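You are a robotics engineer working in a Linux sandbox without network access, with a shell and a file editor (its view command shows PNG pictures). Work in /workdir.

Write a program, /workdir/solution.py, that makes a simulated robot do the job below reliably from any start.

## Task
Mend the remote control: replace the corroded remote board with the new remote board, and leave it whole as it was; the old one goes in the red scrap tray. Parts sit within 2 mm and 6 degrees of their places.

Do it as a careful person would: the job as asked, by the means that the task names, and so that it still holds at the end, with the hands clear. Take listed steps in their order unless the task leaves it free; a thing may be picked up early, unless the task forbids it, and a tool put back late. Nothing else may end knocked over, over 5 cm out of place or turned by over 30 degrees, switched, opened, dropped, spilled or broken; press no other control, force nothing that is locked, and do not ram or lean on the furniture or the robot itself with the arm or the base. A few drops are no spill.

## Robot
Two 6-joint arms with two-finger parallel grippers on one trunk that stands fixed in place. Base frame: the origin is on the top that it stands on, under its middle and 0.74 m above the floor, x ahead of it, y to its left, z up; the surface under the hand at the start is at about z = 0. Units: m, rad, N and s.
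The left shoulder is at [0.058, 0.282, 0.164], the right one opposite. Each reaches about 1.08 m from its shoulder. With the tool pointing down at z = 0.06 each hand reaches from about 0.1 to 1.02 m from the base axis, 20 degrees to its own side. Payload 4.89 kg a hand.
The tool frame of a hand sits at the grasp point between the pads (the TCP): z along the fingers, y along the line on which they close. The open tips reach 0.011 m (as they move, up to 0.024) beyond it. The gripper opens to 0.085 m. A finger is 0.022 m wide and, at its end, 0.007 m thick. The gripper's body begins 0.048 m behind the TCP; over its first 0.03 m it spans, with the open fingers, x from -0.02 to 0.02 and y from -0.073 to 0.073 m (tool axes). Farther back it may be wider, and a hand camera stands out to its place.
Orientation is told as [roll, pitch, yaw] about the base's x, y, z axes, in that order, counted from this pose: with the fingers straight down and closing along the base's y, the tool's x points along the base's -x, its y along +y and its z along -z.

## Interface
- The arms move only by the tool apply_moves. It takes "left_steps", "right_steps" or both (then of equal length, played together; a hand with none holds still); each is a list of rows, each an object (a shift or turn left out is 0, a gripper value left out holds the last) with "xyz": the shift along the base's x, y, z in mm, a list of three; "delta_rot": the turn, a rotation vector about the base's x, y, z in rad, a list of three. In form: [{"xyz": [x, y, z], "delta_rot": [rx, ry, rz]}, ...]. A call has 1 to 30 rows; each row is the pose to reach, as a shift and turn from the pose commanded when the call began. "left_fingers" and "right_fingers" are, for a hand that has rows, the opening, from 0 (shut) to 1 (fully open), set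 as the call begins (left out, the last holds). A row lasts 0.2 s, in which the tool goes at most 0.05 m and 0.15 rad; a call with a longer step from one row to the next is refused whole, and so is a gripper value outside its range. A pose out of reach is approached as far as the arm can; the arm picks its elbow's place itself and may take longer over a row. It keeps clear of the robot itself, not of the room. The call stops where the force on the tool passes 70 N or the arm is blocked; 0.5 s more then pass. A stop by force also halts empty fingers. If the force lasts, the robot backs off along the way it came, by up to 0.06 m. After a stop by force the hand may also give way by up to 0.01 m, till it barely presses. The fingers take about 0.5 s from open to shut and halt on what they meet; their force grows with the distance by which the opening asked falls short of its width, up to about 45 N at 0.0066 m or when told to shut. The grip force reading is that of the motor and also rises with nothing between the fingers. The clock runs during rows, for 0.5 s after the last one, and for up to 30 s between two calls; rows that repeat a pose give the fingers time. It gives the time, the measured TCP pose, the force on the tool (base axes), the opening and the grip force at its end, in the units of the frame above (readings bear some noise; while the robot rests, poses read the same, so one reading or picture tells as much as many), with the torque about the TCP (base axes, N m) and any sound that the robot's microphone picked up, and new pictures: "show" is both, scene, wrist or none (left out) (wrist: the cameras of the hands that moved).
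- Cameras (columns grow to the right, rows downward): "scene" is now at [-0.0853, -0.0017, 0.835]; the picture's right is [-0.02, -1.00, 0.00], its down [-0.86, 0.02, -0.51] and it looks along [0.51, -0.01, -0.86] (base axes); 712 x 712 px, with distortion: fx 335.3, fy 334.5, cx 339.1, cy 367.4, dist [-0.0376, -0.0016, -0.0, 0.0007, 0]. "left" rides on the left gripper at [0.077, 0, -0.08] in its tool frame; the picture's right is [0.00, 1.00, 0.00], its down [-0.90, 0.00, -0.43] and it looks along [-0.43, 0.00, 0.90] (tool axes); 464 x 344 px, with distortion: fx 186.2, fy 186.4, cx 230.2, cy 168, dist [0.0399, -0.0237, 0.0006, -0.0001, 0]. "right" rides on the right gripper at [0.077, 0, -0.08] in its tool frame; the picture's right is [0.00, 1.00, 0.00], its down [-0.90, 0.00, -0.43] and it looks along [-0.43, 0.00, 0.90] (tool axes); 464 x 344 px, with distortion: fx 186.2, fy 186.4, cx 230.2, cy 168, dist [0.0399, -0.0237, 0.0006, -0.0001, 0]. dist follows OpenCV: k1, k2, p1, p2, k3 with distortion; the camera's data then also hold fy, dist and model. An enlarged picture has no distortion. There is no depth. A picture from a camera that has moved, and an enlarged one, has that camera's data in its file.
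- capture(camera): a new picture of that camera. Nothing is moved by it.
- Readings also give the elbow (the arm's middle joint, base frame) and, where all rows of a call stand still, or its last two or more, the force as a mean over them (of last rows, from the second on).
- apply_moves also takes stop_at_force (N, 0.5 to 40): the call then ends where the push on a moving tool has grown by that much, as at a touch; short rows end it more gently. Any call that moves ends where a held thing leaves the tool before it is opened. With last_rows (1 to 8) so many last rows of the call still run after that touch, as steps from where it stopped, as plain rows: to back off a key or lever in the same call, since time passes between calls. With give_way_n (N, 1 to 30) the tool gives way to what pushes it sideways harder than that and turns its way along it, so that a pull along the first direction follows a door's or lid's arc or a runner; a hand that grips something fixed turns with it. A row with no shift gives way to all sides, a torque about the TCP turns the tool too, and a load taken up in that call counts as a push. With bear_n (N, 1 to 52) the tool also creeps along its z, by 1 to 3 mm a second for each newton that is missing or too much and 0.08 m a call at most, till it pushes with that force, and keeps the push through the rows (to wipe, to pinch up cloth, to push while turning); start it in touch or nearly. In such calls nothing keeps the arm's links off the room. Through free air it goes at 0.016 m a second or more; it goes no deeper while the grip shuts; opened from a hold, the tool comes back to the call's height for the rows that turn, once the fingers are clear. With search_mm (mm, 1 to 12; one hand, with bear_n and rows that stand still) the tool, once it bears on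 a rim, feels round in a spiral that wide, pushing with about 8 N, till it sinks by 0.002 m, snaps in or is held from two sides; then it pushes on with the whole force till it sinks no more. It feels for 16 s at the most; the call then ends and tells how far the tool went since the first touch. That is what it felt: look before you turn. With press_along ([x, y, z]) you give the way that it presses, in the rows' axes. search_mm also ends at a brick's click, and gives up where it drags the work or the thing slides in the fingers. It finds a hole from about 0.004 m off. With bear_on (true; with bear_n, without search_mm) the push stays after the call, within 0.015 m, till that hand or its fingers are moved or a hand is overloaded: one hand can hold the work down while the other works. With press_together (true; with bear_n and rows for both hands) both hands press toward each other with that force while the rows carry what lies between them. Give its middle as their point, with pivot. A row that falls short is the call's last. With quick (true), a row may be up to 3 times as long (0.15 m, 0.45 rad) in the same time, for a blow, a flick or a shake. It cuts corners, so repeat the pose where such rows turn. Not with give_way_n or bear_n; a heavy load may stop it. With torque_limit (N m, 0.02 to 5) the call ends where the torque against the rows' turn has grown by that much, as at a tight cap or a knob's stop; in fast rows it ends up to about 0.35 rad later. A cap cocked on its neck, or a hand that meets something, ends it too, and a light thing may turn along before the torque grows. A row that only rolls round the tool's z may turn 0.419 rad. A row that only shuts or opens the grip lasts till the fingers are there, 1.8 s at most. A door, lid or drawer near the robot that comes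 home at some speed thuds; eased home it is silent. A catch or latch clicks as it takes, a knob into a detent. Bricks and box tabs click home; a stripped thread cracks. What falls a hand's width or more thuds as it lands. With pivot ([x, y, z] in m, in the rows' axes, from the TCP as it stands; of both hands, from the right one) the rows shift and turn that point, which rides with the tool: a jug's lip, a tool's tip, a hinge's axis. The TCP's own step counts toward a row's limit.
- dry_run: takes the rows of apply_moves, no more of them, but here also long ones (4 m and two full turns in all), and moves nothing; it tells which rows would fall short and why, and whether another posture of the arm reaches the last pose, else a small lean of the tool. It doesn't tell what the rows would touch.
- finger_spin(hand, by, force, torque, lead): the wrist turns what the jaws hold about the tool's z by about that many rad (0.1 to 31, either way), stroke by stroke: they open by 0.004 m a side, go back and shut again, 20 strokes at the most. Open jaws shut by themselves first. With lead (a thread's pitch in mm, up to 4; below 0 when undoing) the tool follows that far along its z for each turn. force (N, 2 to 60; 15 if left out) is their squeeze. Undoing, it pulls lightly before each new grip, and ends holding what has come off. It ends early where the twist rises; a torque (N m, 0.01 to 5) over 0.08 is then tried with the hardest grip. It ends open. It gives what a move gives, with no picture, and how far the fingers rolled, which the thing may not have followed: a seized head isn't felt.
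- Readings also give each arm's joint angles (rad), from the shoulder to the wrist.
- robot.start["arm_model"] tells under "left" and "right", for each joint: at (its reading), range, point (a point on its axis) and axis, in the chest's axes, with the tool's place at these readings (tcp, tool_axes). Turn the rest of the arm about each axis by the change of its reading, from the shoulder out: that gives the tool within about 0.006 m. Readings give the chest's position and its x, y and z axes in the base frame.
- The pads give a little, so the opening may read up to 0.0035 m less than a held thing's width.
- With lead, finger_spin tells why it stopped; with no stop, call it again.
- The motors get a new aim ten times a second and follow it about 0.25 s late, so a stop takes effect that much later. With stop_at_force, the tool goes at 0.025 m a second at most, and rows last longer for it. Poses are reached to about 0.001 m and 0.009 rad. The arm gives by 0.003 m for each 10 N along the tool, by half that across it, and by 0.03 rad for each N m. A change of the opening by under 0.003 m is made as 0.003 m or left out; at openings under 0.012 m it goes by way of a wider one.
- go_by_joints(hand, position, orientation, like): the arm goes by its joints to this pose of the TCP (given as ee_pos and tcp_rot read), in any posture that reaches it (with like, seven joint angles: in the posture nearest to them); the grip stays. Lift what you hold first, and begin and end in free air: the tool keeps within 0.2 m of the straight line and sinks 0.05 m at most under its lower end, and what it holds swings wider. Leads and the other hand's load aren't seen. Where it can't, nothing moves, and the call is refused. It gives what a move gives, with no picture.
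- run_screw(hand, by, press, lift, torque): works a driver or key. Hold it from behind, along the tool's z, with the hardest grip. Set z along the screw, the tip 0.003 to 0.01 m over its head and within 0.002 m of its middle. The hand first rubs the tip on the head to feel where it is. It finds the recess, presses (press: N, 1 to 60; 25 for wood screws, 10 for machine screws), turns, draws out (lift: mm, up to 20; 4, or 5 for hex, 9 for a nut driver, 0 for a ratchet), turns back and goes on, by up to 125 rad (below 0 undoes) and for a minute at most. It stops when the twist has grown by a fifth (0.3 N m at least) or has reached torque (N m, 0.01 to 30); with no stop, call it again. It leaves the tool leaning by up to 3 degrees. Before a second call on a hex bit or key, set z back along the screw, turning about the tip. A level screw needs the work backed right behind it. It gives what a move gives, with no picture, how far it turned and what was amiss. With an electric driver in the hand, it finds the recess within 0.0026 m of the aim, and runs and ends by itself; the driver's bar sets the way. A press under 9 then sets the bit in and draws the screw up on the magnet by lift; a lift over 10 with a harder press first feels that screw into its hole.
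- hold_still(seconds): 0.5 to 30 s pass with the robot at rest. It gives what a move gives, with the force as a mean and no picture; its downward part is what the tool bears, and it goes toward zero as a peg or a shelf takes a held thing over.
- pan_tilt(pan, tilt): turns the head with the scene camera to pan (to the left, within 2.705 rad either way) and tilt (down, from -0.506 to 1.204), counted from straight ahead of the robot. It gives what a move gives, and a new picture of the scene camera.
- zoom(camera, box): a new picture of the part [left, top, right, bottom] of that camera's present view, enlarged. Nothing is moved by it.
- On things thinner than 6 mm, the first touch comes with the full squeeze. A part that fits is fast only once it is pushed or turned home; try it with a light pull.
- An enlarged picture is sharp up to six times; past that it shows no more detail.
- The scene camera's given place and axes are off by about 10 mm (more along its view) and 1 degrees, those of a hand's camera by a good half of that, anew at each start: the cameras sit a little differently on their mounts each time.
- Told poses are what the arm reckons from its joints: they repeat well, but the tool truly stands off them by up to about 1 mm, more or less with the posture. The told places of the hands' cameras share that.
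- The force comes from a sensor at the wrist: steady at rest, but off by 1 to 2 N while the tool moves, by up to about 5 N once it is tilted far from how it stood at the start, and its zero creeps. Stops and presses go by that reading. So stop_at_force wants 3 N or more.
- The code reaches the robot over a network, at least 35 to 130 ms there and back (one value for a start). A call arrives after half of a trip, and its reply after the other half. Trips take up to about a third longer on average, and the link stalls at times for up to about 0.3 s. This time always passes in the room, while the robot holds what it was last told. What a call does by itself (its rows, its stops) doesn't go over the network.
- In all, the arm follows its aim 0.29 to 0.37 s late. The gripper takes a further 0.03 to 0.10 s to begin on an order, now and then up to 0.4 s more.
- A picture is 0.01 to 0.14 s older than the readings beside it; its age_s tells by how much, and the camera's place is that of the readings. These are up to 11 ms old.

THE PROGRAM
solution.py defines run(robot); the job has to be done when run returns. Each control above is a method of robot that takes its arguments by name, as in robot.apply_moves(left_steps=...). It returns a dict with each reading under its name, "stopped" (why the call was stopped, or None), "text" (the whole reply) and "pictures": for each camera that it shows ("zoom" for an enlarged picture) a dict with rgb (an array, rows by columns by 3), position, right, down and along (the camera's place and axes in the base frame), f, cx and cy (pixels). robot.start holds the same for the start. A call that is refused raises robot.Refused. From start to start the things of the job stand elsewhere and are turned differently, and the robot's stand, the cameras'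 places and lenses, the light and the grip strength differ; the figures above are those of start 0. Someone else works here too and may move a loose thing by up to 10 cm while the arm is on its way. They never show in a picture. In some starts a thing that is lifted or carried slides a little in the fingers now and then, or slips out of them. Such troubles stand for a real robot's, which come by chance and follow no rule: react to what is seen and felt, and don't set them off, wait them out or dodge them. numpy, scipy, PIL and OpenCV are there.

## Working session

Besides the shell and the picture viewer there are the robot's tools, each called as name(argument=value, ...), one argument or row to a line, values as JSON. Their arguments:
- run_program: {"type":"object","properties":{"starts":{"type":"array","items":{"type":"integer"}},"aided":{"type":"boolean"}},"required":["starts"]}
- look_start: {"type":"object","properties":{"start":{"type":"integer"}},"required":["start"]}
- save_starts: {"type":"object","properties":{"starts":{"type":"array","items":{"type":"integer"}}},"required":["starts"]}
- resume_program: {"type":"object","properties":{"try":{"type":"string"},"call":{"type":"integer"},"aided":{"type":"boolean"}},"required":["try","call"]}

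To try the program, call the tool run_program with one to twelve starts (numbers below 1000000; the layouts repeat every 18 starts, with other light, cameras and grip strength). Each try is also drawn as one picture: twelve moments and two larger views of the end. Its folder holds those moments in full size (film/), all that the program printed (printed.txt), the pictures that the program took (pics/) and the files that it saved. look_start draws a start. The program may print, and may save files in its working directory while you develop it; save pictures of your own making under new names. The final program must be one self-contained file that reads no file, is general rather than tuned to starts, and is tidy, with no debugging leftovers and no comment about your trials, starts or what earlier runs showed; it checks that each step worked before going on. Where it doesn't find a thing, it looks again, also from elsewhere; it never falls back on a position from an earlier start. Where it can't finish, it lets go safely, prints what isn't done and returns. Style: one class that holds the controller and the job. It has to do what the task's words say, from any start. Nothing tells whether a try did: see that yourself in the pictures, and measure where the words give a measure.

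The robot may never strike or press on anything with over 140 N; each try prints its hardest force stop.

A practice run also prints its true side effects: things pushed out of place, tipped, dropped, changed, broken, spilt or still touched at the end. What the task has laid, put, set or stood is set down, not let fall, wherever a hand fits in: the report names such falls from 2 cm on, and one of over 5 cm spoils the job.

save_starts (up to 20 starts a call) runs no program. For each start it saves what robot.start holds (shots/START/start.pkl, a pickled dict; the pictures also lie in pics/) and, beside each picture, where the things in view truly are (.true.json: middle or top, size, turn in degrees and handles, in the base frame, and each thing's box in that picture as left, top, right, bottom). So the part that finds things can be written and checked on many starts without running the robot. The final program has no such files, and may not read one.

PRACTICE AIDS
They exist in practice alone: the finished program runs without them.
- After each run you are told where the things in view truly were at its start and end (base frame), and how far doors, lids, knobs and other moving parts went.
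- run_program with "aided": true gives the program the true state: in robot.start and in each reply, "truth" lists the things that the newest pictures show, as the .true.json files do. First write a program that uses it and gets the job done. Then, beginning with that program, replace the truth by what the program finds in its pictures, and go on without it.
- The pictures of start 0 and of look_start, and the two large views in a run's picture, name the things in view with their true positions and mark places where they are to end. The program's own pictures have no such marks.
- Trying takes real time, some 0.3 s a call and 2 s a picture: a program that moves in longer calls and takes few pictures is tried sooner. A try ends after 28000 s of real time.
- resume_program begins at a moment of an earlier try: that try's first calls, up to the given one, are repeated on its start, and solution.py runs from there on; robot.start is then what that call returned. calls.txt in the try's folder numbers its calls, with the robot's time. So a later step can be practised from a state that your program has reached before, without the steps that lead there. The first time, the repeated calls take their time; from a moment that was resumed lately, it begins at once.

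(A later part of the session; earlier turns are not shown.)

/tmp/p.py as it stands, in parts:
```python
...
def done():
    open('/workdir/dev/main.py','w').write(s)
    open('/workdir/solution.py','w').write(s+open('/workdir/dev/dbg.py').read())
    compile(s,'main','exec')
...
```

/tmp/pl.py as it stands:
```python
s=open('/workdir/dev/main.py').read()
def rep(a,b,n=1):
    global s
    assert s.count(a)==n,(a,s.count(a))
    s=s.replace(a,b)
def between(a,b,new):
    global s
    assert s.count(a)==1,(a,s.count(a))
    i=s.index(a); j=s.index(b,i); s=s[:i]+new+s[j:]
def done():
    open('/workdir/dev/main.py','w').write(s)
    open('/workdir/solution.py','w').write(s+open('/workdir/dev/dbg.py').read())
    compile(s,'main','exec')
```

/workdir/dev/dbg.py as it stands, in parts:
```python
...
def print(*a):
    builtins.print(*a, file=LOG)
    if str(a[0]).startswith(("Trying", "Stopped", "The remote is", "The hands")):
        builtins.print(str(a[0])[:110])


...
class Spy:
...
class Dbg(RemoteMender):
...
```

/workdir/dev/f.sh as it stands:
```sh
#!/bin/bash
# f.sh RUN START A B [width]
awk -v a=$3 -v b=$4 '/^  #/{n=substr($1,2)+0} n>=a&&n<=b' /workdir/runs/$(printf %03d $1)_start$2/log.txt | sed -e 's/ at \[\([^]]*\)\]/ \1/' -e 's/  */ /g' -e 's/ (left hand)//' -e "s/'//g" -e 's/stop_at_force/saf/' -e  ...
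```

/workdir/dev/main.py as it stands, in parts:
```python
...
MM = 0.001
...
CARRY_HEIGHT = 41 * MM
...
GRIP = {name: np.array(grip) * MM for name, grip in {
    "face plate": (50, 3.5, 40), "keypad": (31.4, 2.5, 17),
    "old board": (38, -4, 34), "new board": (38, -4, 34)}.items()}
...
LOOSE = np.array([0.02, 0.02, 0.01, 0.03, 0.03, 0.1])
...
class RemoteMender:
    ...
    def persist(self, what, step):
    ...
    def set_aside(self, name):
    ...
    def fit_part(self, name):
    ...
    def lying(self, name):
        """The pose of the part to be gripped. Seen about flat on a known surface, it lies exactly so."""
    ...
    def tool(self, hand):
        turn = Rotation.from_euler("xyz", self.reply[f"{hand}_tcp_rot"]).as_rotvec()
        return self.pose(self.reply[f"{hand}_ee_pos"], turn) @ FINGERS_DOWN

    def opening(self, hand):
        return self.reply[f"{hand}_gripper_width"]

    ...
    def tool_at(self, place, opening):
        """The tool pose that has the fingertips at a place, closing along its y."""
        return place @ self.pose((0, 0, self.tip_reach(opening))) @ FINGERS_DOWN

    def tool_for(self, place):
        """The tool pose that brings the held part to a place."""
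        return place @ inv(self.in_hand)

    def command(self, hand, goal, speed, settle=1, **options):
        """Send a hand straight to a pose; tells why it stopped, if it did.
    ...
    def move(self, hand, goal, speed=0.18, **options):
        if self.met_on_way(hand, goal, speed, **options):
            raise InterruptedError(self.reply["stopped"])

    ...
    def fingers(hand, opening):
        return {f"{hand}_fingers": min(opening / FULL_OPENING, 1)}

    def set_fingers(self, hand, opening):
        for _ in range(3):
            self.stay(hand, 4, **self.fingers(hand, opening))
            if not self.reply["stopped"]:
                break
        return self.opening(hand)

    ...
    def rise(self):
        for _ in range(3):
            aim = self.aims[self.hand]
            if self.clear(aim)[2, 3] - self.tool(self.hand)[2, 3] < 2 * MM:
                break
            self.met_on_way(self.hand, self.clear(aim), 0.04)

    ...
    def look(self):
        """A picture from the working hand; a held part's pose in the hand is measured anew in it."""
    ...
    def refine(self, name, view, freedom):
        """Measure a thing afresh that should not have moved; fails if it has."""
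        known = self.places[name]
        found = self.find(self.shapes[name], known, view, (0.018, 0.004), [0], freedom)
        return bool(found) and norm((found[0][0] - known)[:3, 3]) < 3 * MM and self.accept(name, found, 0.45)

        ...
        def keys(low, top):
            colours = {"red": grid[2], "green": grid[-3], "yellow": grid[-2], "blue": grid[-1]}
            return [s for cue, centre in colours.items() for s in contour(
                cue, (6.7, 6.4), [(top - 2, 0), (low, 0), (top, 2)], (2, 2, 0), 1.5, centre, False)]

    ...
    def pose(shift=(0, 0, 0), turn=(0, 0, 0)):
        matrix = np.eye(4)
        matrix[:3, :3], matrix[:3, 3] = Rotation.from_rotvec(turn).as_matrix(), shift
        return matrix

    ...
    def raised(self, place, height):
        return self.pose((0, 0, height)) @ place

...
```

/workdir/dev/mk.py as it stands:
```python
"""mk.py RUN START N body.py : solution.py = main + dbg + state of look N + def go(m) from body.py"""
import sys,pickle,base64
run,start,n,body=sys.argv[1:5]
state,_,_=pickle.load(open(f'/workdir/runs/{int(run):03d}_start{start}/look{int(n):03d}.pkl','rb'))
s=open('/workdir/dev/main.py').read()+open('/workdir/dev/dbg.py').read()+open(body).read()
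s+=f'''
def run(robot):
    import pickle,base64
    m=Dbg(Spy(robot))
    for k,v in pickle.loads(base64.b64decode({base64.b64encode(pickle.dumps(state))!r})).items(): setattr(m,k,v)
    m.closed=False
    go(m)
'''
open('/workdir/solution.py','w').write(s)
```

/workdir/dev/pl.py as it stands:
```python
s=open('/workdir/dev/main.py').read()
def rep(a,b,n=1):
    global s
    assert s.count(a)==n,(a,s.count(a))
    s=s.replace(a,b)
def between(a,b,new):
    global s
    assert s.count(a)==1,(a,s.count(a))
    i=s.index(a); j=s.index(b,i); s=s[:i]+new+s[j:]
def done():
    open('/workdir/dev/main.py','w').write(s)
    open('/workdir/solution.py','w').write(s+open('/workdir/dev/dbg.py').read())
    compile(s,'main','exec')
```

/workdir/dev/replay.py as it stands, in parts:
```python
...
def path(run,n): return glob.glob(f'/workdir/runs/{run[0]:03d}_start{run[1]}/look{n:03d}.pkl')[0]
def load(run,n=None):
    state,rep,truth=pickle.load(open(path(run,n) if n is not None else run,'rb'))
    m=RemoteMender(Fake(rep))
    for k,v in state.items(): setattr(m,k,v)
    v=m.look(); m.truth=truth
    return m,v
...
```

```bash
cd /workdir; python3 - <<'E'
import pickle,cv2,numpy as np
ims=[]
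for n in (206,210):
    s,rep,t=pickle.load(open(f'runs/033_start12/look{n:03d}.pkl','rb'))
    print(t['rubber keypad'], rep['left_ee_pos'])
    im=rep['pictures']['left']['rgb'][:,:,::-1].copy(); im=cv2.resize(im,None,fx=1.7,fy=1.7,interpolation=cv2.INTER_CUBIC); ims.append(im)
cv2.imwrite('pics/s.png',np.hstack(ims))
E
python3 - <<'E'
import pickle
s=pickle.load(open('/workdir/shots/0/start.pkl','rb')) if __import__('os').path.exists('/workdir/shots/0/start.pkl') else None
print(s.keys()); print(s['arm_model']['left'])
E
tail -12 runs/033_start12/log.txt | cut -c1-160
```

```text
{'name': 'rubber keypad', 'centre': [0.381, -0.03, 0.012], 'size': [0.13, 0.038, 0.01], 'yaw': -66.0, 'tilt': 180, 'foot_top_z': [0.007, 0.017]} [0.3327, -0.0522, 0.0699]
{'name': 'rubber keypad', 'centre': [0.381, -0.03, 0.012], 'size': [0.13, 0.038, 0.01], 'yaw': -66.0, 'tilt': 180, 'foot_top_z': [0.007, 0.017]} [0.3428, -0.0731, 0.0698]
dict_keys(['stopped', 'text', 'time_s', 'left_ee_pos', 'left_tcp_rot', 'left_force', 'left_moment', 'left_gripper_width', 'left_grip_force', 'left_joint angles', 'left_elbow', 'right_ee_pos', 'right_tcp_rot', 'right_force', 'right_moment', 'right_gripper_width', 'right_grip_force', 'right_joint angles', 'right_elbow', 'chest position', 'chest axes', 'head pan, tilt', 'pictures', 'arm_model'])
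{'at': [0.01169, -0.00733, 0.0, 1.81602, 1.80886, 1.57062, 0.01169], 'range': [[-2.96706, 2.96706], [-1.65806, 1.95477], [0.0, 0.0], [0.03491, 2.86234], [-1.15192, 4.76475], [-2.96706, 2.96706], [-3.05433, 3.05433]], 'point': [[0.06, 0.42, 0.0], [0.0584, 0.282, 0.0], [0.0584, 0.282, 0.0], [0.0568, 0.413, 0.425], [0.4378, 0.4086, 0.3327], [0.4363, 0.2816, 0.3327], [0.5363, 0.2804, 0.2327]], 'axis': [[0.0, 0.0, -1.0], [0.0117, 0.9999, 0.0], [0.0, 0.0, 0.0], [0.0117, 0.9999, 0.0], [-0.0117, -0.9999, 0.0], [0.9999, -0.0117, 0.0003], [-0.0003, 0.0001, 1.0]], 'slides': [False, False, False, False, False, False, False], 'tcp': [0.5363, 0.2804, 0.0906], 'tool_axes': [[-1.0, 0.0, -0.0003], [0.0, 1.0, -0.0001], [0.0003, -0.0001, -1.0]]}
  #214 zoom 
 REJECT [0.46, 0.38, 0.37, 0.24] keypad at [313.  -30.7  22.3] yaw -67.2 tilt 46.8 | ERR xy [-68.   -0.7] z 15.3 yaw -1.2 (tilt 180, age 0)
  #215 pan_tilt 
  #216 zoom 
 REJECT [0.46, 0.38, 0.24, 0.22] keypad at [311.4 -30.7  20.3] yaw -59.9 tilt 13.0 | ERR xy [-69.6  -0.7] z 13.3 yaw 6.1 (tilt 180, age 0)
  #217 pan_tilt 
  #218 zoom 
 REJECT [0.46, 0.38, 0.31, 0.31] keypad at [314.  -27.8  22.6] yaw -67.8 tilt 48.1 | ERR xy [-67.    2.2] z 15.6 yaw -1.8 (tilt 180, age 0)
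Stopped: cannot find the keypad.
Not done: fit the keypad; snap the face plate on
  #219 345s l n2 [0.4997, 0.4201, 0.3396] [-0.002, -0.004, 0.0] F[-1.3, -0.4, -0.6] w0.0853 g0.1  
  #220 346s r n2 [0.5001, -0.4502, 0.3396] [0.002, 0.005, -0.002] F[-0.6, 0.0, 0.4] w0.0664 g0.0  
```

View /workdir/pics/s.png

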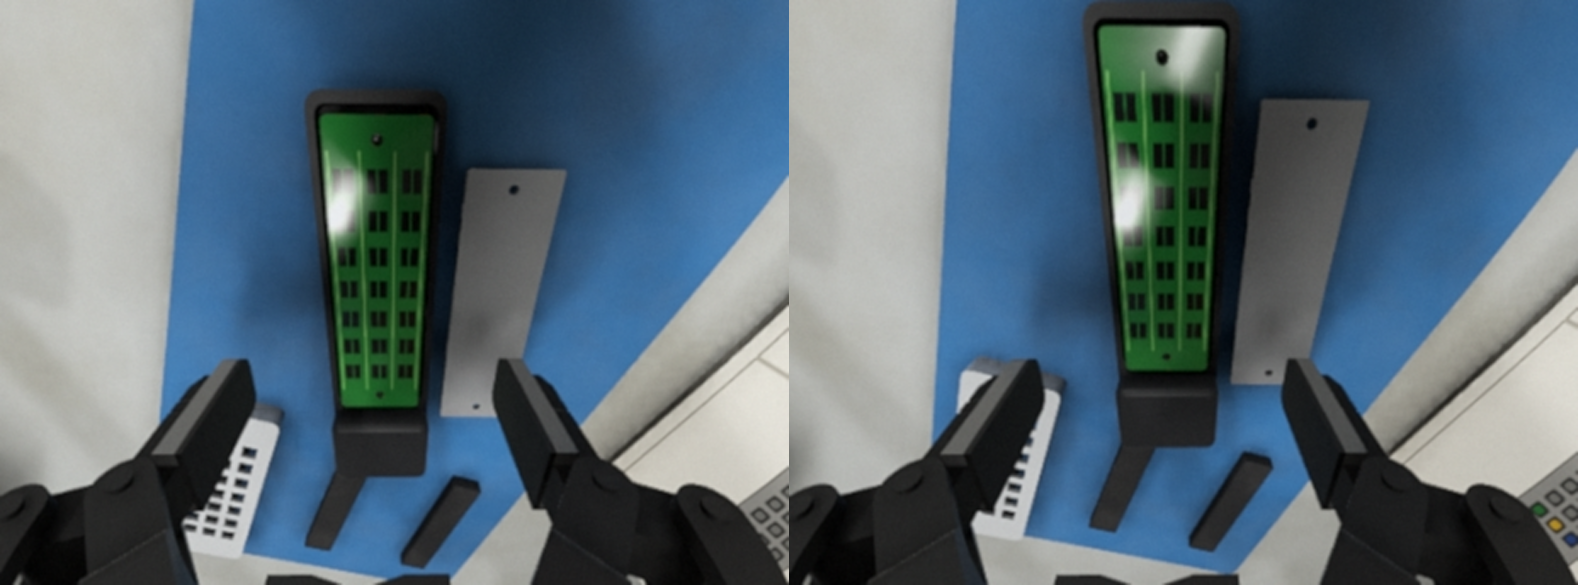

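```bash
cd /workdir; for r in 022 026; do grep -n -A3 "^GRIP" runs/${r}_start3/solution.py; for d in runs/${r}_start*; do echo "$d: $(grep -h Trying $d/printed.txt | cut -c17-110 | sort | uniq -c | tr '\n' ';')"; done; done; ls runs | sed -n '/027/,/031/p' | tr '\n' ' '; for r in 027 028 029 030 032; do grep -h RES runs/${r}_*/log.txt | cut -c1-220; echo; done
```

```text
38:GRIP = {"face plate": (3.5 * MM, 40 * MM), "keypad": (0.6 * MM, 33 * MM),
39-        "old board": (-2 * MM, 34 * MM), "new board": (-2 * MM, 34 * MM)}
40-
41-# Weights of red, green and blue whose sum rises from the inside of an edge to its outside.
runs/022_start0:       1 take the keypad out: the fingers did not close on the keypad.;
runs/022_start3:       7 snap the face plate on: the face plate is no longer where it was.;
runs/022_start4:       2 put the old board in the scrap tray: the old board slipped out of the fingers.;      1 take the keypad out: the keypad slipped out of the fingers.;
runs/022_start6:       2 fit the keypad: the keypad stopped short of its seat.;
runs/022_start7:       1 fit the new board: the new board stopped short of its seat.;      7 snap the face plate on: the remote is no longer where it was.;      2 take the keypad out: the fingers did not close on the keypad.;      1 take the keypad out: the keypad slipped out of the fingers.;
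runs/022_start9: 
38:GRIP = {"face plate": (3.5 * MM, 40 * MM), "keypad": (-0.8 * MM, 33 * MM),
39-        "old board": (-2 * MM, 34 * MM), "new board": (-2 * MM, 34 * MM)}
40-
41-# Weights of red, green and blue whose sum rises from the inside of an edge to its outside.
runs/026_start1:       8 fit the keypad: the keypad cannot be made out in the fingers.;      3 fit the keypad: the keypad is no longer where it was.;      1 fit the keypad: the keypad slipped out of the fingers.;
runs/026_start10:       1 put the old board in the scrap tray: the old board slipped out of the fingers.;
runs/026_start11:       4 put the old board in the scrap tray: stopped in row 4 (left hand): the force on the tool chang;      7 put the old board in the scrap tray: stopped in row 5 (left hand): the force on the tool chang;      1 put the old board in the scrap tray: the old board slipped out of the fingers.;
runs/026_start12:      10 put the old board in the scrap tray: the fingers did not close on the old board.;      2 put the old board in the scrap tray: the old board slipped out of the fingers.;
runs/026_start13:       1 take the keypad out: the keypad slipped out of the fingers.;
runs/026_start14:       1 snap the face plate on: the face plate stopped short of its seat.;
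runs/026_start15:      11 fit the keypad: the keypad cannot be made out in the fingers.;      1 fit the keypad: the keypad does not sit in its place.;
runs/026_start16: 
runs/026_start3:       1 fit the keypad: the keypad slipped out of the fingers.;      1 fit the new board: the new board slipped out of the fingers.;      2 put the old board in the scrap tray: the old board slipped out of the fingers.;      1 snap the face plate on: the face plate stopped short of its seat.;
runs/026_start7: 
027_start10 028_start16 029_start16 030_start16 031_start1 RES 0.034 -4 25.6 [(38.0, 18.5, np.float64(19.2), 0), (38.0, 18.2, np.float64(19.0), 0), (38.0, 18.1, np.float64(18.9), 0), (38.0, 18.4, np.float64(19.2), 0)]
RES 0.0365 -4 25.6 [(38.0, 38.0, np.float64(19.4), 0), (38.0, 37.1, np.float64(19.2), 0), (38.0, 37.4, np.float64(19.7), 0), (38.0, 16.7, np.float64(20.0), 0)]
RES 0.034 -3 25.6 [(38.0, 18.4, np.float64(20.2), 0), (38.0, 18.0, np.float64(19.8), 0), (38.0, 17.9, np.float64(20.2), 0), (38.0, 18.2, np.float64(20.1), 0)]
RES 0.0365 -2 25.6 [(38.0, 17.5, np.float64(21.4), 0), (38.0, 17.3, np.float64(21.0), 0), (38.0, 17.7, np.float64(21.5), 0), (38.0, 17.0, np.float64(21.0), 0)]
RES 0.034 -2 25.6 [(38.0, 18.5, np.float64(21.1), 0), (38.0, 18.7, np.float64(21.6), 0), (32.4, 0.1, np.float64(58.8), 0), (32.4, 0.0, np.float64(59.0), 0)]

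RES place [302.6 131.9  26.4] keypad at [302.6 131.9  26.2] yaw -62.1 tilt 0.4 | ERR xy [-0.4 -0.1] z -0.8 yaw -0.1 (tilt 0, age 0)
RES 0.028 3.5 7.25 [(28.8, 1.1, 0.1, np.float64(27.0), 0), (28.0, 0.1, -0.2, np.float64(46.4), 0), (28.0, 0.1, 0.3, np.float64(46.0), 0), (28.0, 0.1, 0.3, np.float64(46.3), 0)]
RES place [302.3 131.2  26.4] keypad at [302.3 131.2  26.6] yaw -62.1 tilt 0.6 | ERR xy [-0.7 -0.8] z -0.4 yaw -0.1 (tilt 0, age 0)
RES 0.028 3.5 0 [(28.4, 1.8, -0.1, np.float64(26.9), 0), (27.6, 0.1, -0.3, np.float64(45.5), 0), (27.6, 0.1, 0.4, np.float64(46.5), 0), (27.6, 0.0, 0.1, np.float64(45.8), 0)]
RES place [301.4 130.7  26.4] keypad at [301.4 130.7  26.2] yaw -62.1 tilt 0.7 | ERR xy [-0.6 -0.3] z -0.8 yaw -0.1 (tilt 0, age 0)
RES 0.026 4 7.25 [(26.4, 1.9, 2.1, np.float64(28.3), 0), (26.4, 2.0, -0.3, np.float64(27.9), 0), (26.4, 2.2, -0.8, np.float64(28.6), 0), (26.4, 1.6, -0.7, np.float64(28.4), 0)]
RES place [301.  131.4  26.4] keypad at [301.  131.4  26.2] yaw -62.0 tilt 0.4 | ERR xy [-0.  -0.6] z -0.8 yaw 0.0 (tilt 0, age 0)
RES 0.029 3.2 7.25 [(29.2, 1.1, -0.1, np.float64(27.4), 0), (28.8, 0.0, 0.0, np.float64(45.9), 0), (28.8, 0.1, 0.1, np.float64(45.3), 0), (28.8, 0.1, 0.4, np.float64(46.1), 0)]
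RES place [301.  130.8  26.4] keypad at [301.  130.8  26.2] yaw -62.1 tilt 0.6 | ERR xy [-0.  -0.2] z -0.8 yaw -0.1 (tilt 0, age 0)
RES 0.028 4.5 -7.25 [(28.8, 1.7, 0.9, np.float64(28.2), 0), (27.6, 0.1, 0.0, np.float64(47.2), 0), (27.6, 0.1, 0.1, np.float64(46.8), 0), (27.6, 0.1, 0.3, np.float64(47.1), 0)]
RES place [300.3 131.1  26.4] keypad at [300.3 131.1  26.3] yaw -62.1 tilt 0.5 | ERR xy [-0.7  0.1] z -0.7 yaw -0.1 (tilt 0, age 0)
RES 0.024 3.5 7.25 [(23.6, 3.6, 2.6, np.float64(27.9), 0), (23.6, 3.5, -0.6, np.float64(27.7), 0), (23.6, 3.3, -0.1, np.float64(27.6), 0), (23.6, 3.3, 0.4, np.float64(27.6), 0)]
RES place [300.4 130.6  26.4] keypad at [300.4 130.6  26.2] yaw -61.9 tilt 0.3 | ERR xy [-0.6 -0.4] z -0.8 yaw 0.1 (tilt 0, age 0)
RES 0.028 3.5 7.25 [(28.4, 1.1, 0.2, np.float64(27.6), 0), (28.0, 0.0, 0.0, np.float64(45.9), 0), (28.0, 0.0, 0.4, np.float64(46.3), 0), (28.0, 0.1, 0.0, np.float64(46.1), 0)]
RES place [300.3 130.2  26.4] keypad at [300.3 130.2  26.5] yaw -61.8 tilt 0.1 | ERR xy [-0.7 -0.8] z -0.5 yaw 0.2 (tilt 0, age 0)
RES 0.028 3.5 3 [(28.4, 1.1, 2.0, np.float64(27.5), 0), (28.4, 1.5, -0.7, np.float64(30.3), 0), (27.6, 0.1, -0.2, np.float64(45.9), 0), (27.6, 0.2, 0.1, np.float64(46.0), 0)]

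RES place [302.7 131.8  26.4] keypad at [302.7 131.8  26.2] yaw -62.1 tilt 0.3 | ERR xy [-0.3 -0.2] z -0.8 yaw -0.1 (tilt 0, age 0)
RES 0.024 3.5 7.25 [(25.2, 2.7, 2.6, np.float64(28.2), 0), (24.8, 1.7, 0.0, np.float64(28.1), 0), (24.8, 2.8, 0.0, np.float64(27.8), 0), (24.8, 2.5, 0.1, np.float64(27.9), 0)]
RES place [302.4 131.8  26.4] keypad at [302.4 131.8  26.2] yaw -62.2 tilt 0.4 | ERR xy [-0.6 -0.2] z -0.8 yaw -0.2 (tilt 0, age 0)
RES 0.022 4 7.25 [(23.2, 4.1, 4.0, np.float64(29.1), 0), (23.2, 4.1, -0.7, np.float64(29.0), 0), (21.6, 0.1, 0.5, np.float64(66.6), 0), (21.6, 0.2, -0.2, np.float64(66.2), 0)]
RES place [241.   98.6   6.4] keypad at [241.   98.6   6.4] yaw -47.5 tilt 0.2 | ERR xy [-0.  -0.4] z -0.6 yaw -0.5 (tilt 0, age 0)

RES 0.024 4 7.25 0.05 OK   25.2/3.0 25.2/2.5 25.2/3.2 25.2/3.3
RES 0.025 4 7.25 0.06 OK   25.6/2.3 25.6/2.6 25.6/2.1 25.6/2.6 25.6/2.3 25.6/2.4
RES 0.023 4 7.25 0.06 OK   22.8/4.5 22.8/4.5 22.8/4.8 22.8/5.0 22.8/4.6 22.8/4.4
RES 0.019 4 7.25 0.06 OK   21.2/7.2 21.2/7.2 21.2/7.6 21.2/7.1 21.2/7.1 21.2/7.5
RES 0.012 4 7.25 0.06 OK   18.0/18.4 18.0/18.0 18.0/17.9 18.0/18.3 18.0/17.9 18.0/18.2
RES 0.033 0 0 0.06 OK   34.0/1.9 34.0/1.2 33.6/1.1 33.6/1.1 33.6/1.2 33.6/1.3
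RES 0.031 0 0 0.06 OK   31.6/1.1 32.0/2.0 32.0/2.1 32.0/1.8 32.0/1.8 32.0/1.8
RES 0.025 4 7.25 0.18 OK   25.6/2.6 25.6/2.8 25.6/2.5 25.6/2.5 25.6/2.2 25.6/2.4
RES 0.023 4 7.25 0.18 OK   24.4/3.7 24.0/3.5 24.0/3.2 24.0/3.6 24.0/3.3 24.0/3.5
RES 0.019 4 7.25 0.18 OK   21.2/7.2 21.2/6.7 21.2/6.9 21.2/7.1 21.2/7.0 21.2/6.0
RES 0.012 4 7.25 0.18 OK   18.4/18.2 18.0/17.7 18.0/18.1 18.0/17.8 18.0/18.0 18.0/18.1
RES 0.033 0 0 0.18 OK   31.6/1.8 31.6/2.3 31.6/1.9 31.6/2.0 31.6/2.4 31.6/1.9
RES 0.031 0 0 0.18 OK   30.0/2.4 30.4/2.6 30.4/2.5 30.4/2.6 30.4/2.5 30.4/2.5
RES 0.025 4 7.25 0.06 OK   24.4/3.7 24.4/3.2 24.4/3.0 24.4/3.6 24.4/3.4 24.4/3.2
RES 0.023 4 7.25 0.06 OK   24.4/3.6 24.4/2.7 24.4/2.9 24.4/2.8 24.4/3.3 24.4/3.1
RES 0.019 4 7.25 0.06 OK   21.2/7.0 21.2/6.7 21.2/6.9 21.2/7.5 21.2/6.9 21.2/7.0
RES 0.012 4 7.25 0.06 OK   18.0/18.4 18.0/17.9 18.0/18.1 18.0/18.0 18.0/18.5 18.0/18.1
RES 0.033 0 0 0.06 OK   32.0/2.4 31.6/2.1 31.6/1.8 31.6/1.5 31.6/2.0 31.6/1.1
RES 0.031 0 0 0.06 LOST 36.4/0.8 36.0/0.1
RES 0.025 4 7.25 0.18 LOST 26.0/2.5 25.2/0.1
RES 0.023 4 7.25 0.18 OK   24.4/4.2 24.0/3.1 24.0/3.4 24.0/3.4 24.0/3.7 24.0/3.7
RES 0.019 4 7.25 0.18 OK   21.2/7.4 21.2/7.5 21.2/7.0 21.2/6.8 21.2/6.7 21.2/7.3
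RES 0.012 4 7.25 0.18 OK   18.4/18.8 18.0/18.2 18.0/17.9 18.0/18.1 18.0/18.1 18.0/18.6
RES 0.033 0 0 0.18 OK   34.0/2.0 33.6/1.1 34.0/1.4 33.6/1.1 33.6/1.4 33.6/1.2
RES 0.031 0 0 0.18 OK   32.4/2.8 30.0/1.7 29.2/1.0 29.2/0.7 32.0/1.4 30.4/2.0

RES moved before [ 0.1  0.4 -0. ] | aim 0.5 0 at [ 0.8  0.4 -2.5] gap 12.6
RES moved before [0.1 0.1 0. ] | aim 0 0 at [ 0.6  0.2 -1.8] gap 12.3
RES moved before [-0.2 -0.2 -0. ] | aim -0.5 0 at [-0.5  0.2  6.3] gap 1.2
RES moved before [-0.3  0.2 -0. ] | aim -1 0 at [-0.6  0.5 -0.9] gap 1.2
RES moved before [-0.9  0.5 -0.1] | aim -1.5 0 at [-1.7 -0.  -0.9] gap 0.7
RES moved before [-1.6 -0.  -0. ] | aim -2 0 at [-1.6  0.  -0.8] gap 4.5
RES moved before [ 0.1  0.  -0. ] | aim -2.5 0 at [-2.6  0.4  5.7] gap 1.6
RES moved before [-1.8  0.  -0. ] | aim 1 0 at [ 1.7 -0.3  0. ] gap 13.0
RES moved before [ 0.2 -0.1 -0.1] | aim 0 0 at [ 0.2 -0.1  1.4] gap 1.1
RES moved before [-0.1  0.1 -0. ] | aim -1 0 at [-0.8  0.1 -0.4] gap 1.1
RES moved before [-0.1  0.5 -0.1] | aim -2 0 at [-1.3 -0.6 -0.6] gap 0.8
RES moved before [-1.3 -0.5 -0. ] | aim -0.7 0.7 at [-0.6  0.3 -0.6] gap 1.3
RES moved before [-0.   1.8 -0.1] | aim -0.7 -0.7 at [-0.7 -1.  -0.5] gap 1.0
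RES moved before [-0.1 -0.1 -0.2] | aim -0.7 1.3 at [-0.4  1.4 -1. ] gap 6.3
RES moved before [ 0.4  0.3 -0.1] | aim -0.7 -1.3 at [-0.6 -1.3 -0.7] gap 0.8
RES moved before [-0.2 -0.2 -0.1] | aim -0.7 2 at [-0.8  1.6 -0.4] gap 8.1
RES moved before [-0.2 -0.  -0.1] | aim -0.7 -2 at [-0.7 -1.6  0. ] gap 0.8
RES moved before [-0.2 -1.5 -0.1] | aim -0.7 0 at [-0.9 -0.1  0.1] gap 0.8
```

```bash
cd /workdir; cat > dev/g7.py <<'E'

def go(m):
    name='keypad'
    m.refine(name,m.look(),LOOSE)
    place=m.lying(name)
    grip=m.tool_at(place@m.pose((7.25*MM,0,2.5*MM)),31.4*MM)
    m.command('left',grip,0.015)
    m.in_hand=inv(m.tool('left'))@place
    m.set_fingers('left',6*MM)
    m.held=name
    m.rise(); m.look()
    goal = m.tool_for(m.places["body"] @ m.pose((0.023, 0, CARRY_HEIGHT)))
    m.rise()
    g = m.aims['left']
    try:
        for k in range(3):
            m.move('left', goal, 0.1); m.look()
            m.move('left', g, 0.1); m.look()
        print("RES held", m.held, m.opening('left'))
    except InterruptedError as e:
        print("RES lost", e)
E
python3 dev/mk.py 38 27 169 dev/g7.py
```

```text
(no output)
```

resume_program(
  try="038_start27",
  call=169,
  aided=true,
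)

```text
start 27: the program ran to its end; ended at 323 s after 18 calls; force stops 0; side effects: rc keys is still touched; picture: runs/041_start27/film.png
truly, at the start (base frame, m): remote body middle [0.305, 0.049, 0.02], turned -116.0 degrees; new remote board middle [0.423, -0.212, 0.016], turned -90.0 degrees; rubber keypad middle [0.314, 0.067, 0.032], turned -116.0 degrees; face plate middle [0.314, 0.067, 0.026], turned -116.0 degrees; red scrap tray top [0.356, 0.208, 0.011], turned 90.0 degrees; remote control leaflet middle [0.619, 0.057, 0.133], turned -89.0 degrees; job board middle [0.347, -0.002, 0.008], turned -90.0 degrees; blue t-shirt middle [0.504, 0.651, 0.046], its own corners (two of the hem, then the upper outer ends) [[0.461, 0.553, 0.002], [0.48, 0.585, 0.001], [0.544, 0.555, 0.03], [0.529, 0.555, 0.004]], the middle of its top edge [0.525, 0.71, 0.079], 13% lying open
truly, at the end (base frame, m): remote body middle [0.304, 0.049, 0.02], turned -116.0 degrees; new remote board middle [0.312, 0.067, 0.026], turned -116.0 degrees; rubber keypad middle [0.348, -0.212, 0.054], turned -90.0 degrees; face plate middle [0.273, -0.213, 0.013], turned -90.0 degrees; corroded remote board middle [0.356, 0.208, 0.012], turned 0.0 degrees; job board middle [0.347, -0.002, 0.008], turned -90.0 degrees; remote control leaflet middle [0.619, 0.057, 0.133], turned -89.0 degrees; scrap tray middle [0.356, 0.208, 0.016], turned -90.0 degrees
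```

```bash
cd /workdir; dev/f.sh 41 27 0 100 170
```

```text
 #1 287s l n1 [0.3478 -0.2195 0.0467] [0.003 -0.002 -1.566] F[-0.1 0.0 -0.1] w0.04 g0.0 {show: wrist} 
 ACCEPT [0.92 0.29 0.19] keypad 347.8 -212.6 16. yaw -89.7 tilt 0.3 | ERR xy [-0.2 -0.6] z 1.0 yaw 0.3 (tilt 0)
 #2 288s l n3 [0.3481 -0.2193 0.0404] [0.003 -0.002 -1.566] F[0.3 0.1 -0.1] w0.04 g0.0 
 #3 290s l n4 [0.3481 -0.2195 0.0414] [0.003 -0.002 -1.566] F[-0.1 0.0 2.1] w0.0184 g35.6 {left_fingers: 0.07} 
 #4 292s l n5 [0.3477 -0.2194 0.0704] [0.003 -0.002 -1.566] F[0.0 -0.3 -1.0] w0.0184 g35.8 
 #5 293s l n1 [0.3477 -0.2194 0.0703] [0.003 -0.002 -1.566] F[0.1 -0.2 -1.2] w0.0184 g35.7 {show: wrist} 
 HOLD [ 7.5 0.2 28.6 -37. -79. -6.1] keypad 347.9 -211.9 41.7 yaw -89.5 tilt 5.2 | ERR xy [-0.1 0.1] z -1.3 yaw 0.5 (tilt 3)
 #6 294s l n3 [0.3477 -0.2192 0.0798] [0.003 -0.002 -1.566] F[0.0 0.4 -1.1] w0.0184 g36.0 
 #7 298s l n15 [0.299 0.037 0.0766] [-0.036 0.08 -2.03] F[0.0 -0.6 -0.2] w0.0167 g36.3 
 #8 299s l n1 [0.299 0.0368 0.0766] [-0.036 0.08 -2.03] F[0.0 -0.7 -0.3] w0.0167 g35.6 {show: wrist} 
 HOLD [ 6.5 -0.3 26.3 -18.3 -12.6 0.1] keypad 301.7 45. 51. yaw -116.3 tilt 4.0 | ERR xy [-0.3 0. ] z 6.0 yaw -0.3 (tilt 5)
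 #9 303s l n15 [0.3474 -0.2198 0.0796] [0.0 0.003 -1.564] F[-0.6 0.1 -0.4] w0.0167 g35.6 
 #10 304s l n1 [0.3475 -0.2197 0.0796] [0.0 0.004 -1.566] F[-0.6 0.0 -0.1] w0.0167 g35.9 {show: wrist} 
 HOLD [ 6.9 -0.2 26. -7.9 -5.2 -2.4] keypad 347.3 -212.7 53.6 yaw -89.6 tilt 0.5 | ERR xy [ 0.3 -0.7] z 0.6 yaw 0.4 (tilt 0)
 #11 308s l n15 [0.2993 0.036 0.0759] [-0.042 0.082 -2.028] F[-0.1 -0.2 -0.5] w0.0167 g35.3 
 #12 309s l n1 [0.2993 0.0359 0.0759] [-0.04 0.082 -2.028] F[-0.1 -0.3 -0.4] w0.0167 g36.0 {show: wrist} 
 HOLD [ 6.3 -0.1 25.9 2.9 0.5 0.4] keypad 302. 44. 50.6 yaw -116.2 tilt 5.3 | ERR xy [-0. -0.] z 6.6 yaw -0.2 (tilt 5)
 #13 312s l n15 [0.347 -0.2197 0.0798] [0.002 -0.005 -1.567] F[0.2 0.3 -0.3] w0.0167 g35.6 
 #14 313s l n1 [0.3471 -0.2195 0.0798] [0.002 -0.005 -1.567] F[0.3 0.1 -0.3] w0.0167 g36.1 {show: wrist} 
 HOLD [ 7. -0.6 26. 6.9 -0.6 0.1] keypad 346.5 -212.6 53.8 yaw -89.8 tilt 0.4 | ERR xy [-0.5 -0.6] z 0.8 yaw 0.2 (tilt 0)
 #15 318s l n15 [0.2985 0.0365 0.0762] [-0.036 0.086 -2.027] F[-0.3 -0.6 -0.4] w0.0167 g36.0 
 #16 318s l n1 [0.2984 0.0363 0.0761] [-0.037 0.083 -2.026] F[-0.3 -0.5 -0.4] w0.0167 g35.8 {show: wrist} 
 HOLD [ 6.6 0.2 25.9 11.2 -3.5 0. ] keypad 301.6 44.5 50.8 yaw -116.1 tilt 5.3 | ERR xy [-0.4 -0.5] z 6.8 yaw -0.1 (tilt 5)
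 #17 322s l n15 [0.348 -0.2192 0.0797] [0.002 -0.005 -1.566] F[-0.2 0.6 -0.5] w0.0167 g36.0 
 #18 323s l n1 [0.3482 -0.2191 0.0798] [0.002 -0.005 -1.566] F[-0.3 0.6 -0.6] w0.0167 g36.1 {show: wrist} 
 HOLD [ 6.9 -0.4 29.8 11. -2.8 0.1] keypad 347.8 -212.3 49.9 yaw -89.7 tilt 0.7 | ERR xy [-0.2 -0.3] z 0.9 yaw 0.3 (tilt 0)
RES held keypad 0.0167
```

```bash
cd /workdir; ls -la --time-style=full-iso runs/038_start*/film.png | awk '{print $7,$9}'
```

```text
00:00:00.000000000 runs/038_start22/film.png
00:00:00.000000000 runs/038_start23/film.png
00:00:00.000000000 runs/038_start24/film.png
00:00:00.000000000 runs/038_start25/film.png
00:00:00.000000000 runs/038_start26/film.png
00:00:00.000000000 runs/038_start27/film.png
00:00:00.000000000 runs/038_start28/film.png
00:00:00.000000000 runs/038_start29/film.png
00:00:00.000000000 runs/038_start30/film.png
00:00:00.000000000 runs/038_start31/film.png
00:00:00.000000000 runs/038_start32/film.png
00:00:00.000000000 runs/038_start33/film.png
```

```bash
cd /workdir; cat dev/pl.py - > /tmp/p.py <<'E'
rep('''**(self.fingers(self.hand, opening) if opening else {}))''','''**({} if opening is None else self.fingers(self.hand, opening)))''')
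rep('''            self.set_fingers(self.hand, 24 * MM)
            self.command(self.hand, self.raised(grip, 6 * MM), 0.02)''','''            self.set_fingers(self.hand, 24.5 * MM)
            self.command(self.hand, self.raised(grip, 7 * MM), 0.02)''')
done()
E
python3 /tmp/p.py; cat > dev/stress.py <<'E'

def run(robot):
    m = Dbg(Spy(robot))
    k0 = int(robot.start["right_ee_pos"][2] * 1e4) % 3
    try:
        m.persist("find", m.survey)
        m.persist("calibrate", m.calibrate)
        m.persist("plate", lambda: m.set_aside("face plate"))
        for k in range(6):
            ask = (17, 0, 11)[(k + k0) % 3]
            GRIP["keypad"][2] = ask * MM
            m.persist(f"OUT{ask}", lambda: m.set_aside("keypad"))
            m.persist(f"IN{ask}", lambda: m.fit_part("keypad"))
    except RuntimeError as e:
        print("Stopped", e)
E
cat dev/main.py dev/dbg.py dev/stress.py > solution.py
```

```text
(no output)
```

run_program(
  starts=[12,18,20,24,26,27,29,31],
  aided=true,
)

```text
start 12: the program ran to its end; ended at 753 s after 493 calls; force stops 0; side effects: none; picture: runs/042_start12/film.png
truly, at the start (base frame, m): remote body middle [0.335, -0.053, 0.02], turned -66.0 degrees; new remote board middle [0.442, -0.197, 0.016], turned -85.0 degrees; rubber keypad middle [0.326, -0.035, 0.032], turned -66.0 degrees; face plate middle [0.326, -0.035, 0.026], turned -66.0 degrees; red scrap tray top [0.344, 0.216, 0.011], turned 95.0 degrees; remote control leaflet middle [0.62, 0.07, 0.133], turned -91.0 degrees; scrap tray middle [0.344, 0.216, 0.016], turned -85.0 degrees; job board middle [0.35, 0.006, 0.008], turned -85.0 degrees
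truly, at the end (base frame, m): remote body middle [0.334, -0.053, 0.02], turned -66.0 degrees; new remote board middle [0.442, -0.197, 0.016], turned -85.0 degrees; rubber keypad middle [0.326, -0.035, 0.032], turned -66.0 degrees; face plate middle [0.293, -0.21, 0.013], turned -86.0 degrees; corroded remote board middle [0.326, -0.034, 0.026], turned -66.0 degrees; red scrap tray top [0.344, 0.216, 0.011], turned 95.0 degrees; job board middle [0.35, 0.006, 0.008], turned -85.0 degrees; scrap tray middle [0.344, 0.216, 0.016], turned -85.0 degrees; remote control leaflet middle [0.62, 0.07, 0.133], turned -91.0 degrees
Trying again to IN17: the keypad slipped out of the fingers.

start 18: the program ran to its end; ended at 681 s after 471 calls; force stops 0; side effects: none; picture: runs/042_start18/film.png
truly, at the start (base frame, m): remote body middle [0.224, 0.053, 0.02], turned -93.0 degrees; new remote board middle [0.362, -0.109, 0.016], turned -91.0 degrees; rubber keypad middle [0.225, 0.073, 0.032], turned -93.0 degrees; face plate middle [0.225, 0.073, 0.026], turned -93.0 degrees; red scrap tray top [0.335, 0.116, 0.011], turned -8.0 degrees; remote control leaflet middle [0.573, 0.038, 0.133], turned -91.0 degrees; scrap tray middle [0.335, 0.116, 0.016], turned 172.0 degrees
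truly, at the end (base frame, m): remote body middle [0.222, 0.053, 0.02], turned -93.0 degrees; new remote board middle [0.362, -0.11, 0.016], turned -91.0 degrees; rubber keypad middle [0.223, 0.073, 0.032], turned -93.0 degrees; face plate middle [0.287, -0.109, 0.013], turned -91.0 degrees; corroded remote board middle [0.222, 0.073, 0.026], turned -93.0 degrees; red scrap tray top [0.335, 0.116, 0.011], turned -8.0 degrees; job board middle [0.291, 0.102, 0.008], turned -91.0 degrees; scrap tray middle [0.335, 0.116, 0.016], turned 172.0 degrees; remote control leaflet middle [0.573, 0.038, 0.133], turned -91.0 degrees

start 20: the program ran to its end; ended at 304 s after 168 calls; force stops 0; side effects: none; picture: runs/042_start20/film.png
truly, at the start (base frame, m): remote body middle [0.237, 0.111, 0.02], turned -45.0 degrees; new remote board middle [0.338, -0.135, 0.016], turned -87.0 degrees; rubber keypad middle [0.223, 0.126, 0.032], turned -45.0 degrees; face plate middle [0.223, 0.126, 0.026], turned -45.0 degrees; red scrap tray top [0.252, 0.281, 0.011], turned 93.0 degrees; remote control leaflet middle [0.516, 0.052, 0.133], turned -88.0 degrees; blue t-shirt middle [0.404, 0.701, 0.046], its own corners (two of the hem, then the upper outer ends) [[0.361, 0.603, 0.002], [0.38, 0.635, 0.001], [0.444, 0.605, 0.03], [0.429, 0.605, 0.004]], the middle of its top edge [0.425, 0.76, 0.079], 13% lying open; job board middle [0.253, 0.071, 0.008], turned -87.0 degrees; scrap tray middle [0.252, 0.281, 0.016], turned -87.0 degrees
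truly, at the end (base frame, m): remote body middle [0.236, 0.111, 0.02], turned -45.0 degrees; new remote board middle [0.338, -0.135, 0.016], turned -87.0 degrees; rubber keypad middle [0.213, 0.063, 0.012], turned -44.0 degrees; face plate middle [0.264, -0.14, 0.013], turned -87.0 degrees; corroded remote board middle [0.222, 0.126, 0.026], turned -45.0 degrees; red scrap tray top [0.252, 0.281, 0.011], turned 93.0 degrees; blue t-shirt middle [0.404, 0.701, 0.046], its own corners (two of the hem, then the upper outer ends) [[0.361, 0.603, 0.002], [0.38, 0.635, 0.001], [0.444, 0.605, 0.03], [0.429, 0.605, 0.004]], the middle of its top edge [0.425, 0.76, 0.079], 13% lying open; scrap tray middle [0.252, 0.281, 0.016], turned -87.0 degrees; remote control leaflet middle [0.516, 0.052, 0.133], turned -88.0 degrees
Stopped

start 24: the program ran to its end; ended at 735 s after 447 calls; force stops 0; side effects: none; picture: runs/042_start24/film.png
truly, at the start (base frame, m): remote body middle [0.332, -0.004, 0.02], turned -103.0 degrees; new remote board middle [0.406, -0.196, 0.016], turned -90.0 degrees; rubber keypad middle [0.337, 0.016, 0.032], turned -103.0 degrees; face plate middle [0.337, 0.016, 0.026], turned -103.0 degrees; red scrap tray top [0.342, 0.224, 0.011], turned 90.0 degrees; remote control leaflet middle [0.598, 0.077, 0.133], turned -85.0 degrees; scrap tray middle [0.342, 0.224, 0.016], turned -90.0 degrees; blue t-shirt middle [0.504, 0.651, 0.046], its own corners (two of the hem, then the upper outer ends) [[0.461, 0.553, 0.002], [0.48, 0.585, 0.001], [0.544, 0.555, 0.03], [0.529, 0.555, 0.004]], the middle of its top edge [0.525, 0.71, 0.079], 13% lying open; job board middle [0.332, 0.014, 0.008], turned -90.0 degrees
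truly, at the end (base frame, m): remote body middle [0.331, -0.004, 0.02], turned -103.0 degrees; new remote board middle [0.406, -0.196, 0.016], turned -90.0 degrees; rubber keypad middle [0.335, 0.016, 0.032], turned -103.0 degrees; face plate middle [0.257, -0.196, 0.013], turned -90.0 degrees; corroded remote board middle [0.335, 0.016, 0.026], turned -103.0 degrees; red scrap tray top [0.342, 0.224, 0.011], turned 90.0 degrees; job board middle [0.332, 0.014, 0.008], turned -90.0 degrees; scrap tray middle [0.342, 0.224, 0.016], turned -90.0 degrees; remote control leaflet middle [0.598, 0.077, 0.133], turned -85.0 degrees

start 26: the program ran to its end; ended at 859 s after 572 calls; force stops 0; side effects: none; picture: runs/042_start26/film.png
truly, at the start (base frame, m): remote body middle [0.259, -0.012, 0.02], turned -90.0 degrees; new remote board middle [0.396, -0.209, 0.016], turned -94.0 degrees; rubber keypad middle [0.259, 0.008, 0.032], turned -90.0 degrees; face plate middle [0.259, 0.008, 0.026], turned -90.0 degrees; red scrap tray top [0.36, 0.214, 0.011], turned 86.0 degrees; remote control leaflet middle [0.625, -0.076, 0.133], turned -90.0 degrees; scrap tray middle [0.36, 0.214, 0.016], turned -94.0 degrees; job board middle [0.336, 0.006, 0.008], turned -94.0 degrees
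truly, at the end (base frame, m): remote body middle [0.259, -0.012, 0.02], turned -90.0 degrees; new remote board middle [0.396, -0.209, 0.016], turned -94.0 degrees; rubber keypad middle [0.259, 0.007, 0.032], turned -90.0 degrees; face plate middle [0.246, -0.2, 0.013], turned -94.0 degrees; corroded remote board middle [0.258, 0.008, 0.026], turned -90.0 degrees; red scrap tray top [0.36, 0.214, 0.011], turned 86.0 degrees; job board middle [0.336, 0.006, 0.008], turned -94.0 degrees; scrap tray middle [0.36, 0.214, 0.016], turned -94.0 degrees; remote control leaflet middle [0.625, -0.076, 0.133], turned -90.0 degrees
Trying again to IN0: the keypad does not sit in its place.
Trying again to IN11: the keypad does not sit in its place.

start 27: the program ran to its end; ended at 762 s after 490 calls; force stops 0; side effects: none; picture: runs/042_start27/film.png
truly, at the start (base frame, m): remote body middle [0.305, 0.049, 0.02], turned -116.0 degrees; new remote board middle [0.423, -0.212, 0.016], turned -90.0 degrees; rubber keypad middle [0.314, 0.067, 0.032], turned -116.0 degrees; face plate middle [0.314, 0.067, 0.026], turned -116.0 degrees; red scrap tray top [0.356, 0.208, 0.011], turned 90.0 degrees; remote control leaflet middle [0.619, 0.057, 0.133], turned -89.0 degrees; job board middle [0.347, -0.002, 0.008], turned -90.0 degrees; blue t-shirt middle [0.504, 0.651, 0.046], its own corners (two of the hem, then the upper outer ends) [[0.461, 0.553, 0.002], [0.48, 0.585, 0.001], [0.544, 0.555, 0.03], [0.529, 0.555, 0.004]], the middle of its top edge [0.525, 0.71, 0.079], 13% lying open
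truly, at the end (base frame, m): remote body middle [0.304, 0.049, 0.02], turned -116.0 degrees; new remote board middle [0.423, -0.212, 0.016], turned -90.0 degrees; rubber keypad middle [0.312, 0.067, 0.032], turned -116.0 degrees; face plate middle [0.273, -0.214, 0.013], turned -90.0 degrees; red scrap tray top [0.356, 0.208, 0.011], turned 90.0 degrees; job board middle [0.347, -0.002, 0.008], turned -90.0 degrees; scrap tray middle [0.356, 0.208, 0.016], turned -90.0 degrees; remote control leaflet middle [0.619, 0.057, 0.133], turned -89.0 degrees
Trying again to plate: the face plate slipped out of the fingers.
Trying again to OUT17: the fingers did not close on the keypad.

start 29: the program ran to its end; ended at 1445 s after 819 calls; force stops 0; side effects: none; picture: runs/042_start29/film.png
truly, at the start (base frame, m): remote body middle [0.296, -0.051, 0.02], turned -83.0 degrees; new remote board middle [0.422, -0.211, 0.016], turned -90.0 degrees; rubber keypad middle [0.294, -0.031, 0.032], turned -83.0 degrees; face plate middle [0.294, -0.031, 0.026], turned -83.0 degrees; red scrap tray top [0.356, 0.208, 0.011], turned 90.0 degrees; remote control leaflet middle [0.61, -0.07, 0.133], turned -88.0 degrees; scrap tray middle [0.356, 0.208, 0.016], turned -90.0 degrees; job board middle [0.347, -0.002, 0.008], turned -90.0 degrees
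truly, at the end (base frame, m): remote body middle [0.298, -0.05, 0.02], turned -83.0 degrees; new remote board middle [0.422, -0.211, 0.016], turned -90.0 degrees; rubber keypad middle [0.221, -0.227, 0.01], turned -92.0 degrees; face plate middle [0.348, -0.226, 0.013], turned -90.0 degrees; corroded remote board middle [0.295, -0.03, 0.026], turned -83.0 degrees; red scrap tray top [0.356, 0.208, 0.011], turned 90.0 degrees; job board middle [0.347, -0.002, 0.008], turned -90.0 degrees; remote control leaflet middle [0.61, -0.07, 0.133], turned -88.0 degrees; scrap tray middle [0.356, 0.208, 0.016], turned -90.0 degrees
Trying again to IN0: the keypad needed a better grip.
Trying again to IN0: the keypad needed a better grip.
Trying again to IN0: the keypad needed a better grip.
Trying again to IN0: the keypad needed a better grip.
Trying again to IN0: the keypad needed a better grip.
Trying again to IN0: the keypad needed a better grip.
Trying again to IN0: the keypad needed a better grip.
Trying again to IN0: the keypad needed a better grip.
Trying again to IN0: the keypad needed a better grip.
Trying again to IN0: the keypad needed a better grip.
Trying again to IN0: the keypad needed a better grip.
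Trying again to IN0: the keypad needed a better grip.
Trying again to IN0: the keypad needed a better grip.
Trying again to IN0: the keypad needed a better grip.
Stopped

start 31: the program ran to its end; ended at 888 s after 573 calls; force stops 0; side effects: none; picture: runs/042_start31/film.png
truly, at the start (base frame, m): remote body middle [0.264, 0.095, 0.02], turned -46.0 degrees; new remote board middle [0.317, -0.149, 0.016], turned -92.0 degrees; rubber keypad middle [0.25, 0.109, 0.032], turned -46.0 degrees; face plate middle [0.25, 0.109, 0.026], turned -46.0 degrees; red scrap tray top [0.265, 0.273, 0.011], turned 88.0 degrees; remote control leaflet middle [0.506, 0.125, 0.133], turned -91.0 degrees; scrap tray middle [0.265, 0.273, 0.016], turned -92.0 degrees; blue t-shirt middle [0.404, 0.701, 0.046], its own corners (two of the hem, then the upper outer ends) [[0.361, 0.603, 0.002], [0.38, 0.635, 0.001], [0.444, 0.605, 0.03], [0.429, 0.605, 0.004]], the middle of its top edge [0.425, 0.76, 0.079], 13% lying open
truly, at the end (base frame, m): remote body middle [0.264, 0.095, 0.02], turned -46.0 degrees; new remote board middle [0.317, -0.149, 0.016], turned -92.0 degrees; rubber keypad middle [0.25, 0.109, 0.032], turned -46.0 degrees; face plate middle [0.242, -0.147, 0.013], turned -92.0 degrees; corroded remote board middle [0.25, 0.11, 0.026], turned -46.0 degrees; red scrap tray top [0.265, 0.273, 0.011], turned 88.0 degrees; job board middle [0.248, 0.063, 0.008], turned -92.0 degrees; scrap tray middle [0.265, 0.273, 0.016], turned -92.0 degrees; remote control leaflet middle [0.506, 0.125, 0.133], turned -91.0 degrees
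Trying again to IN0: the hand met something on its way.
Trying again to IN0: the keypad needed a better grip.
Trying again to IN17: the keypad slipped out of the fingers.
Trying again to OUT17: the keypad slipped out of the fingers.
```

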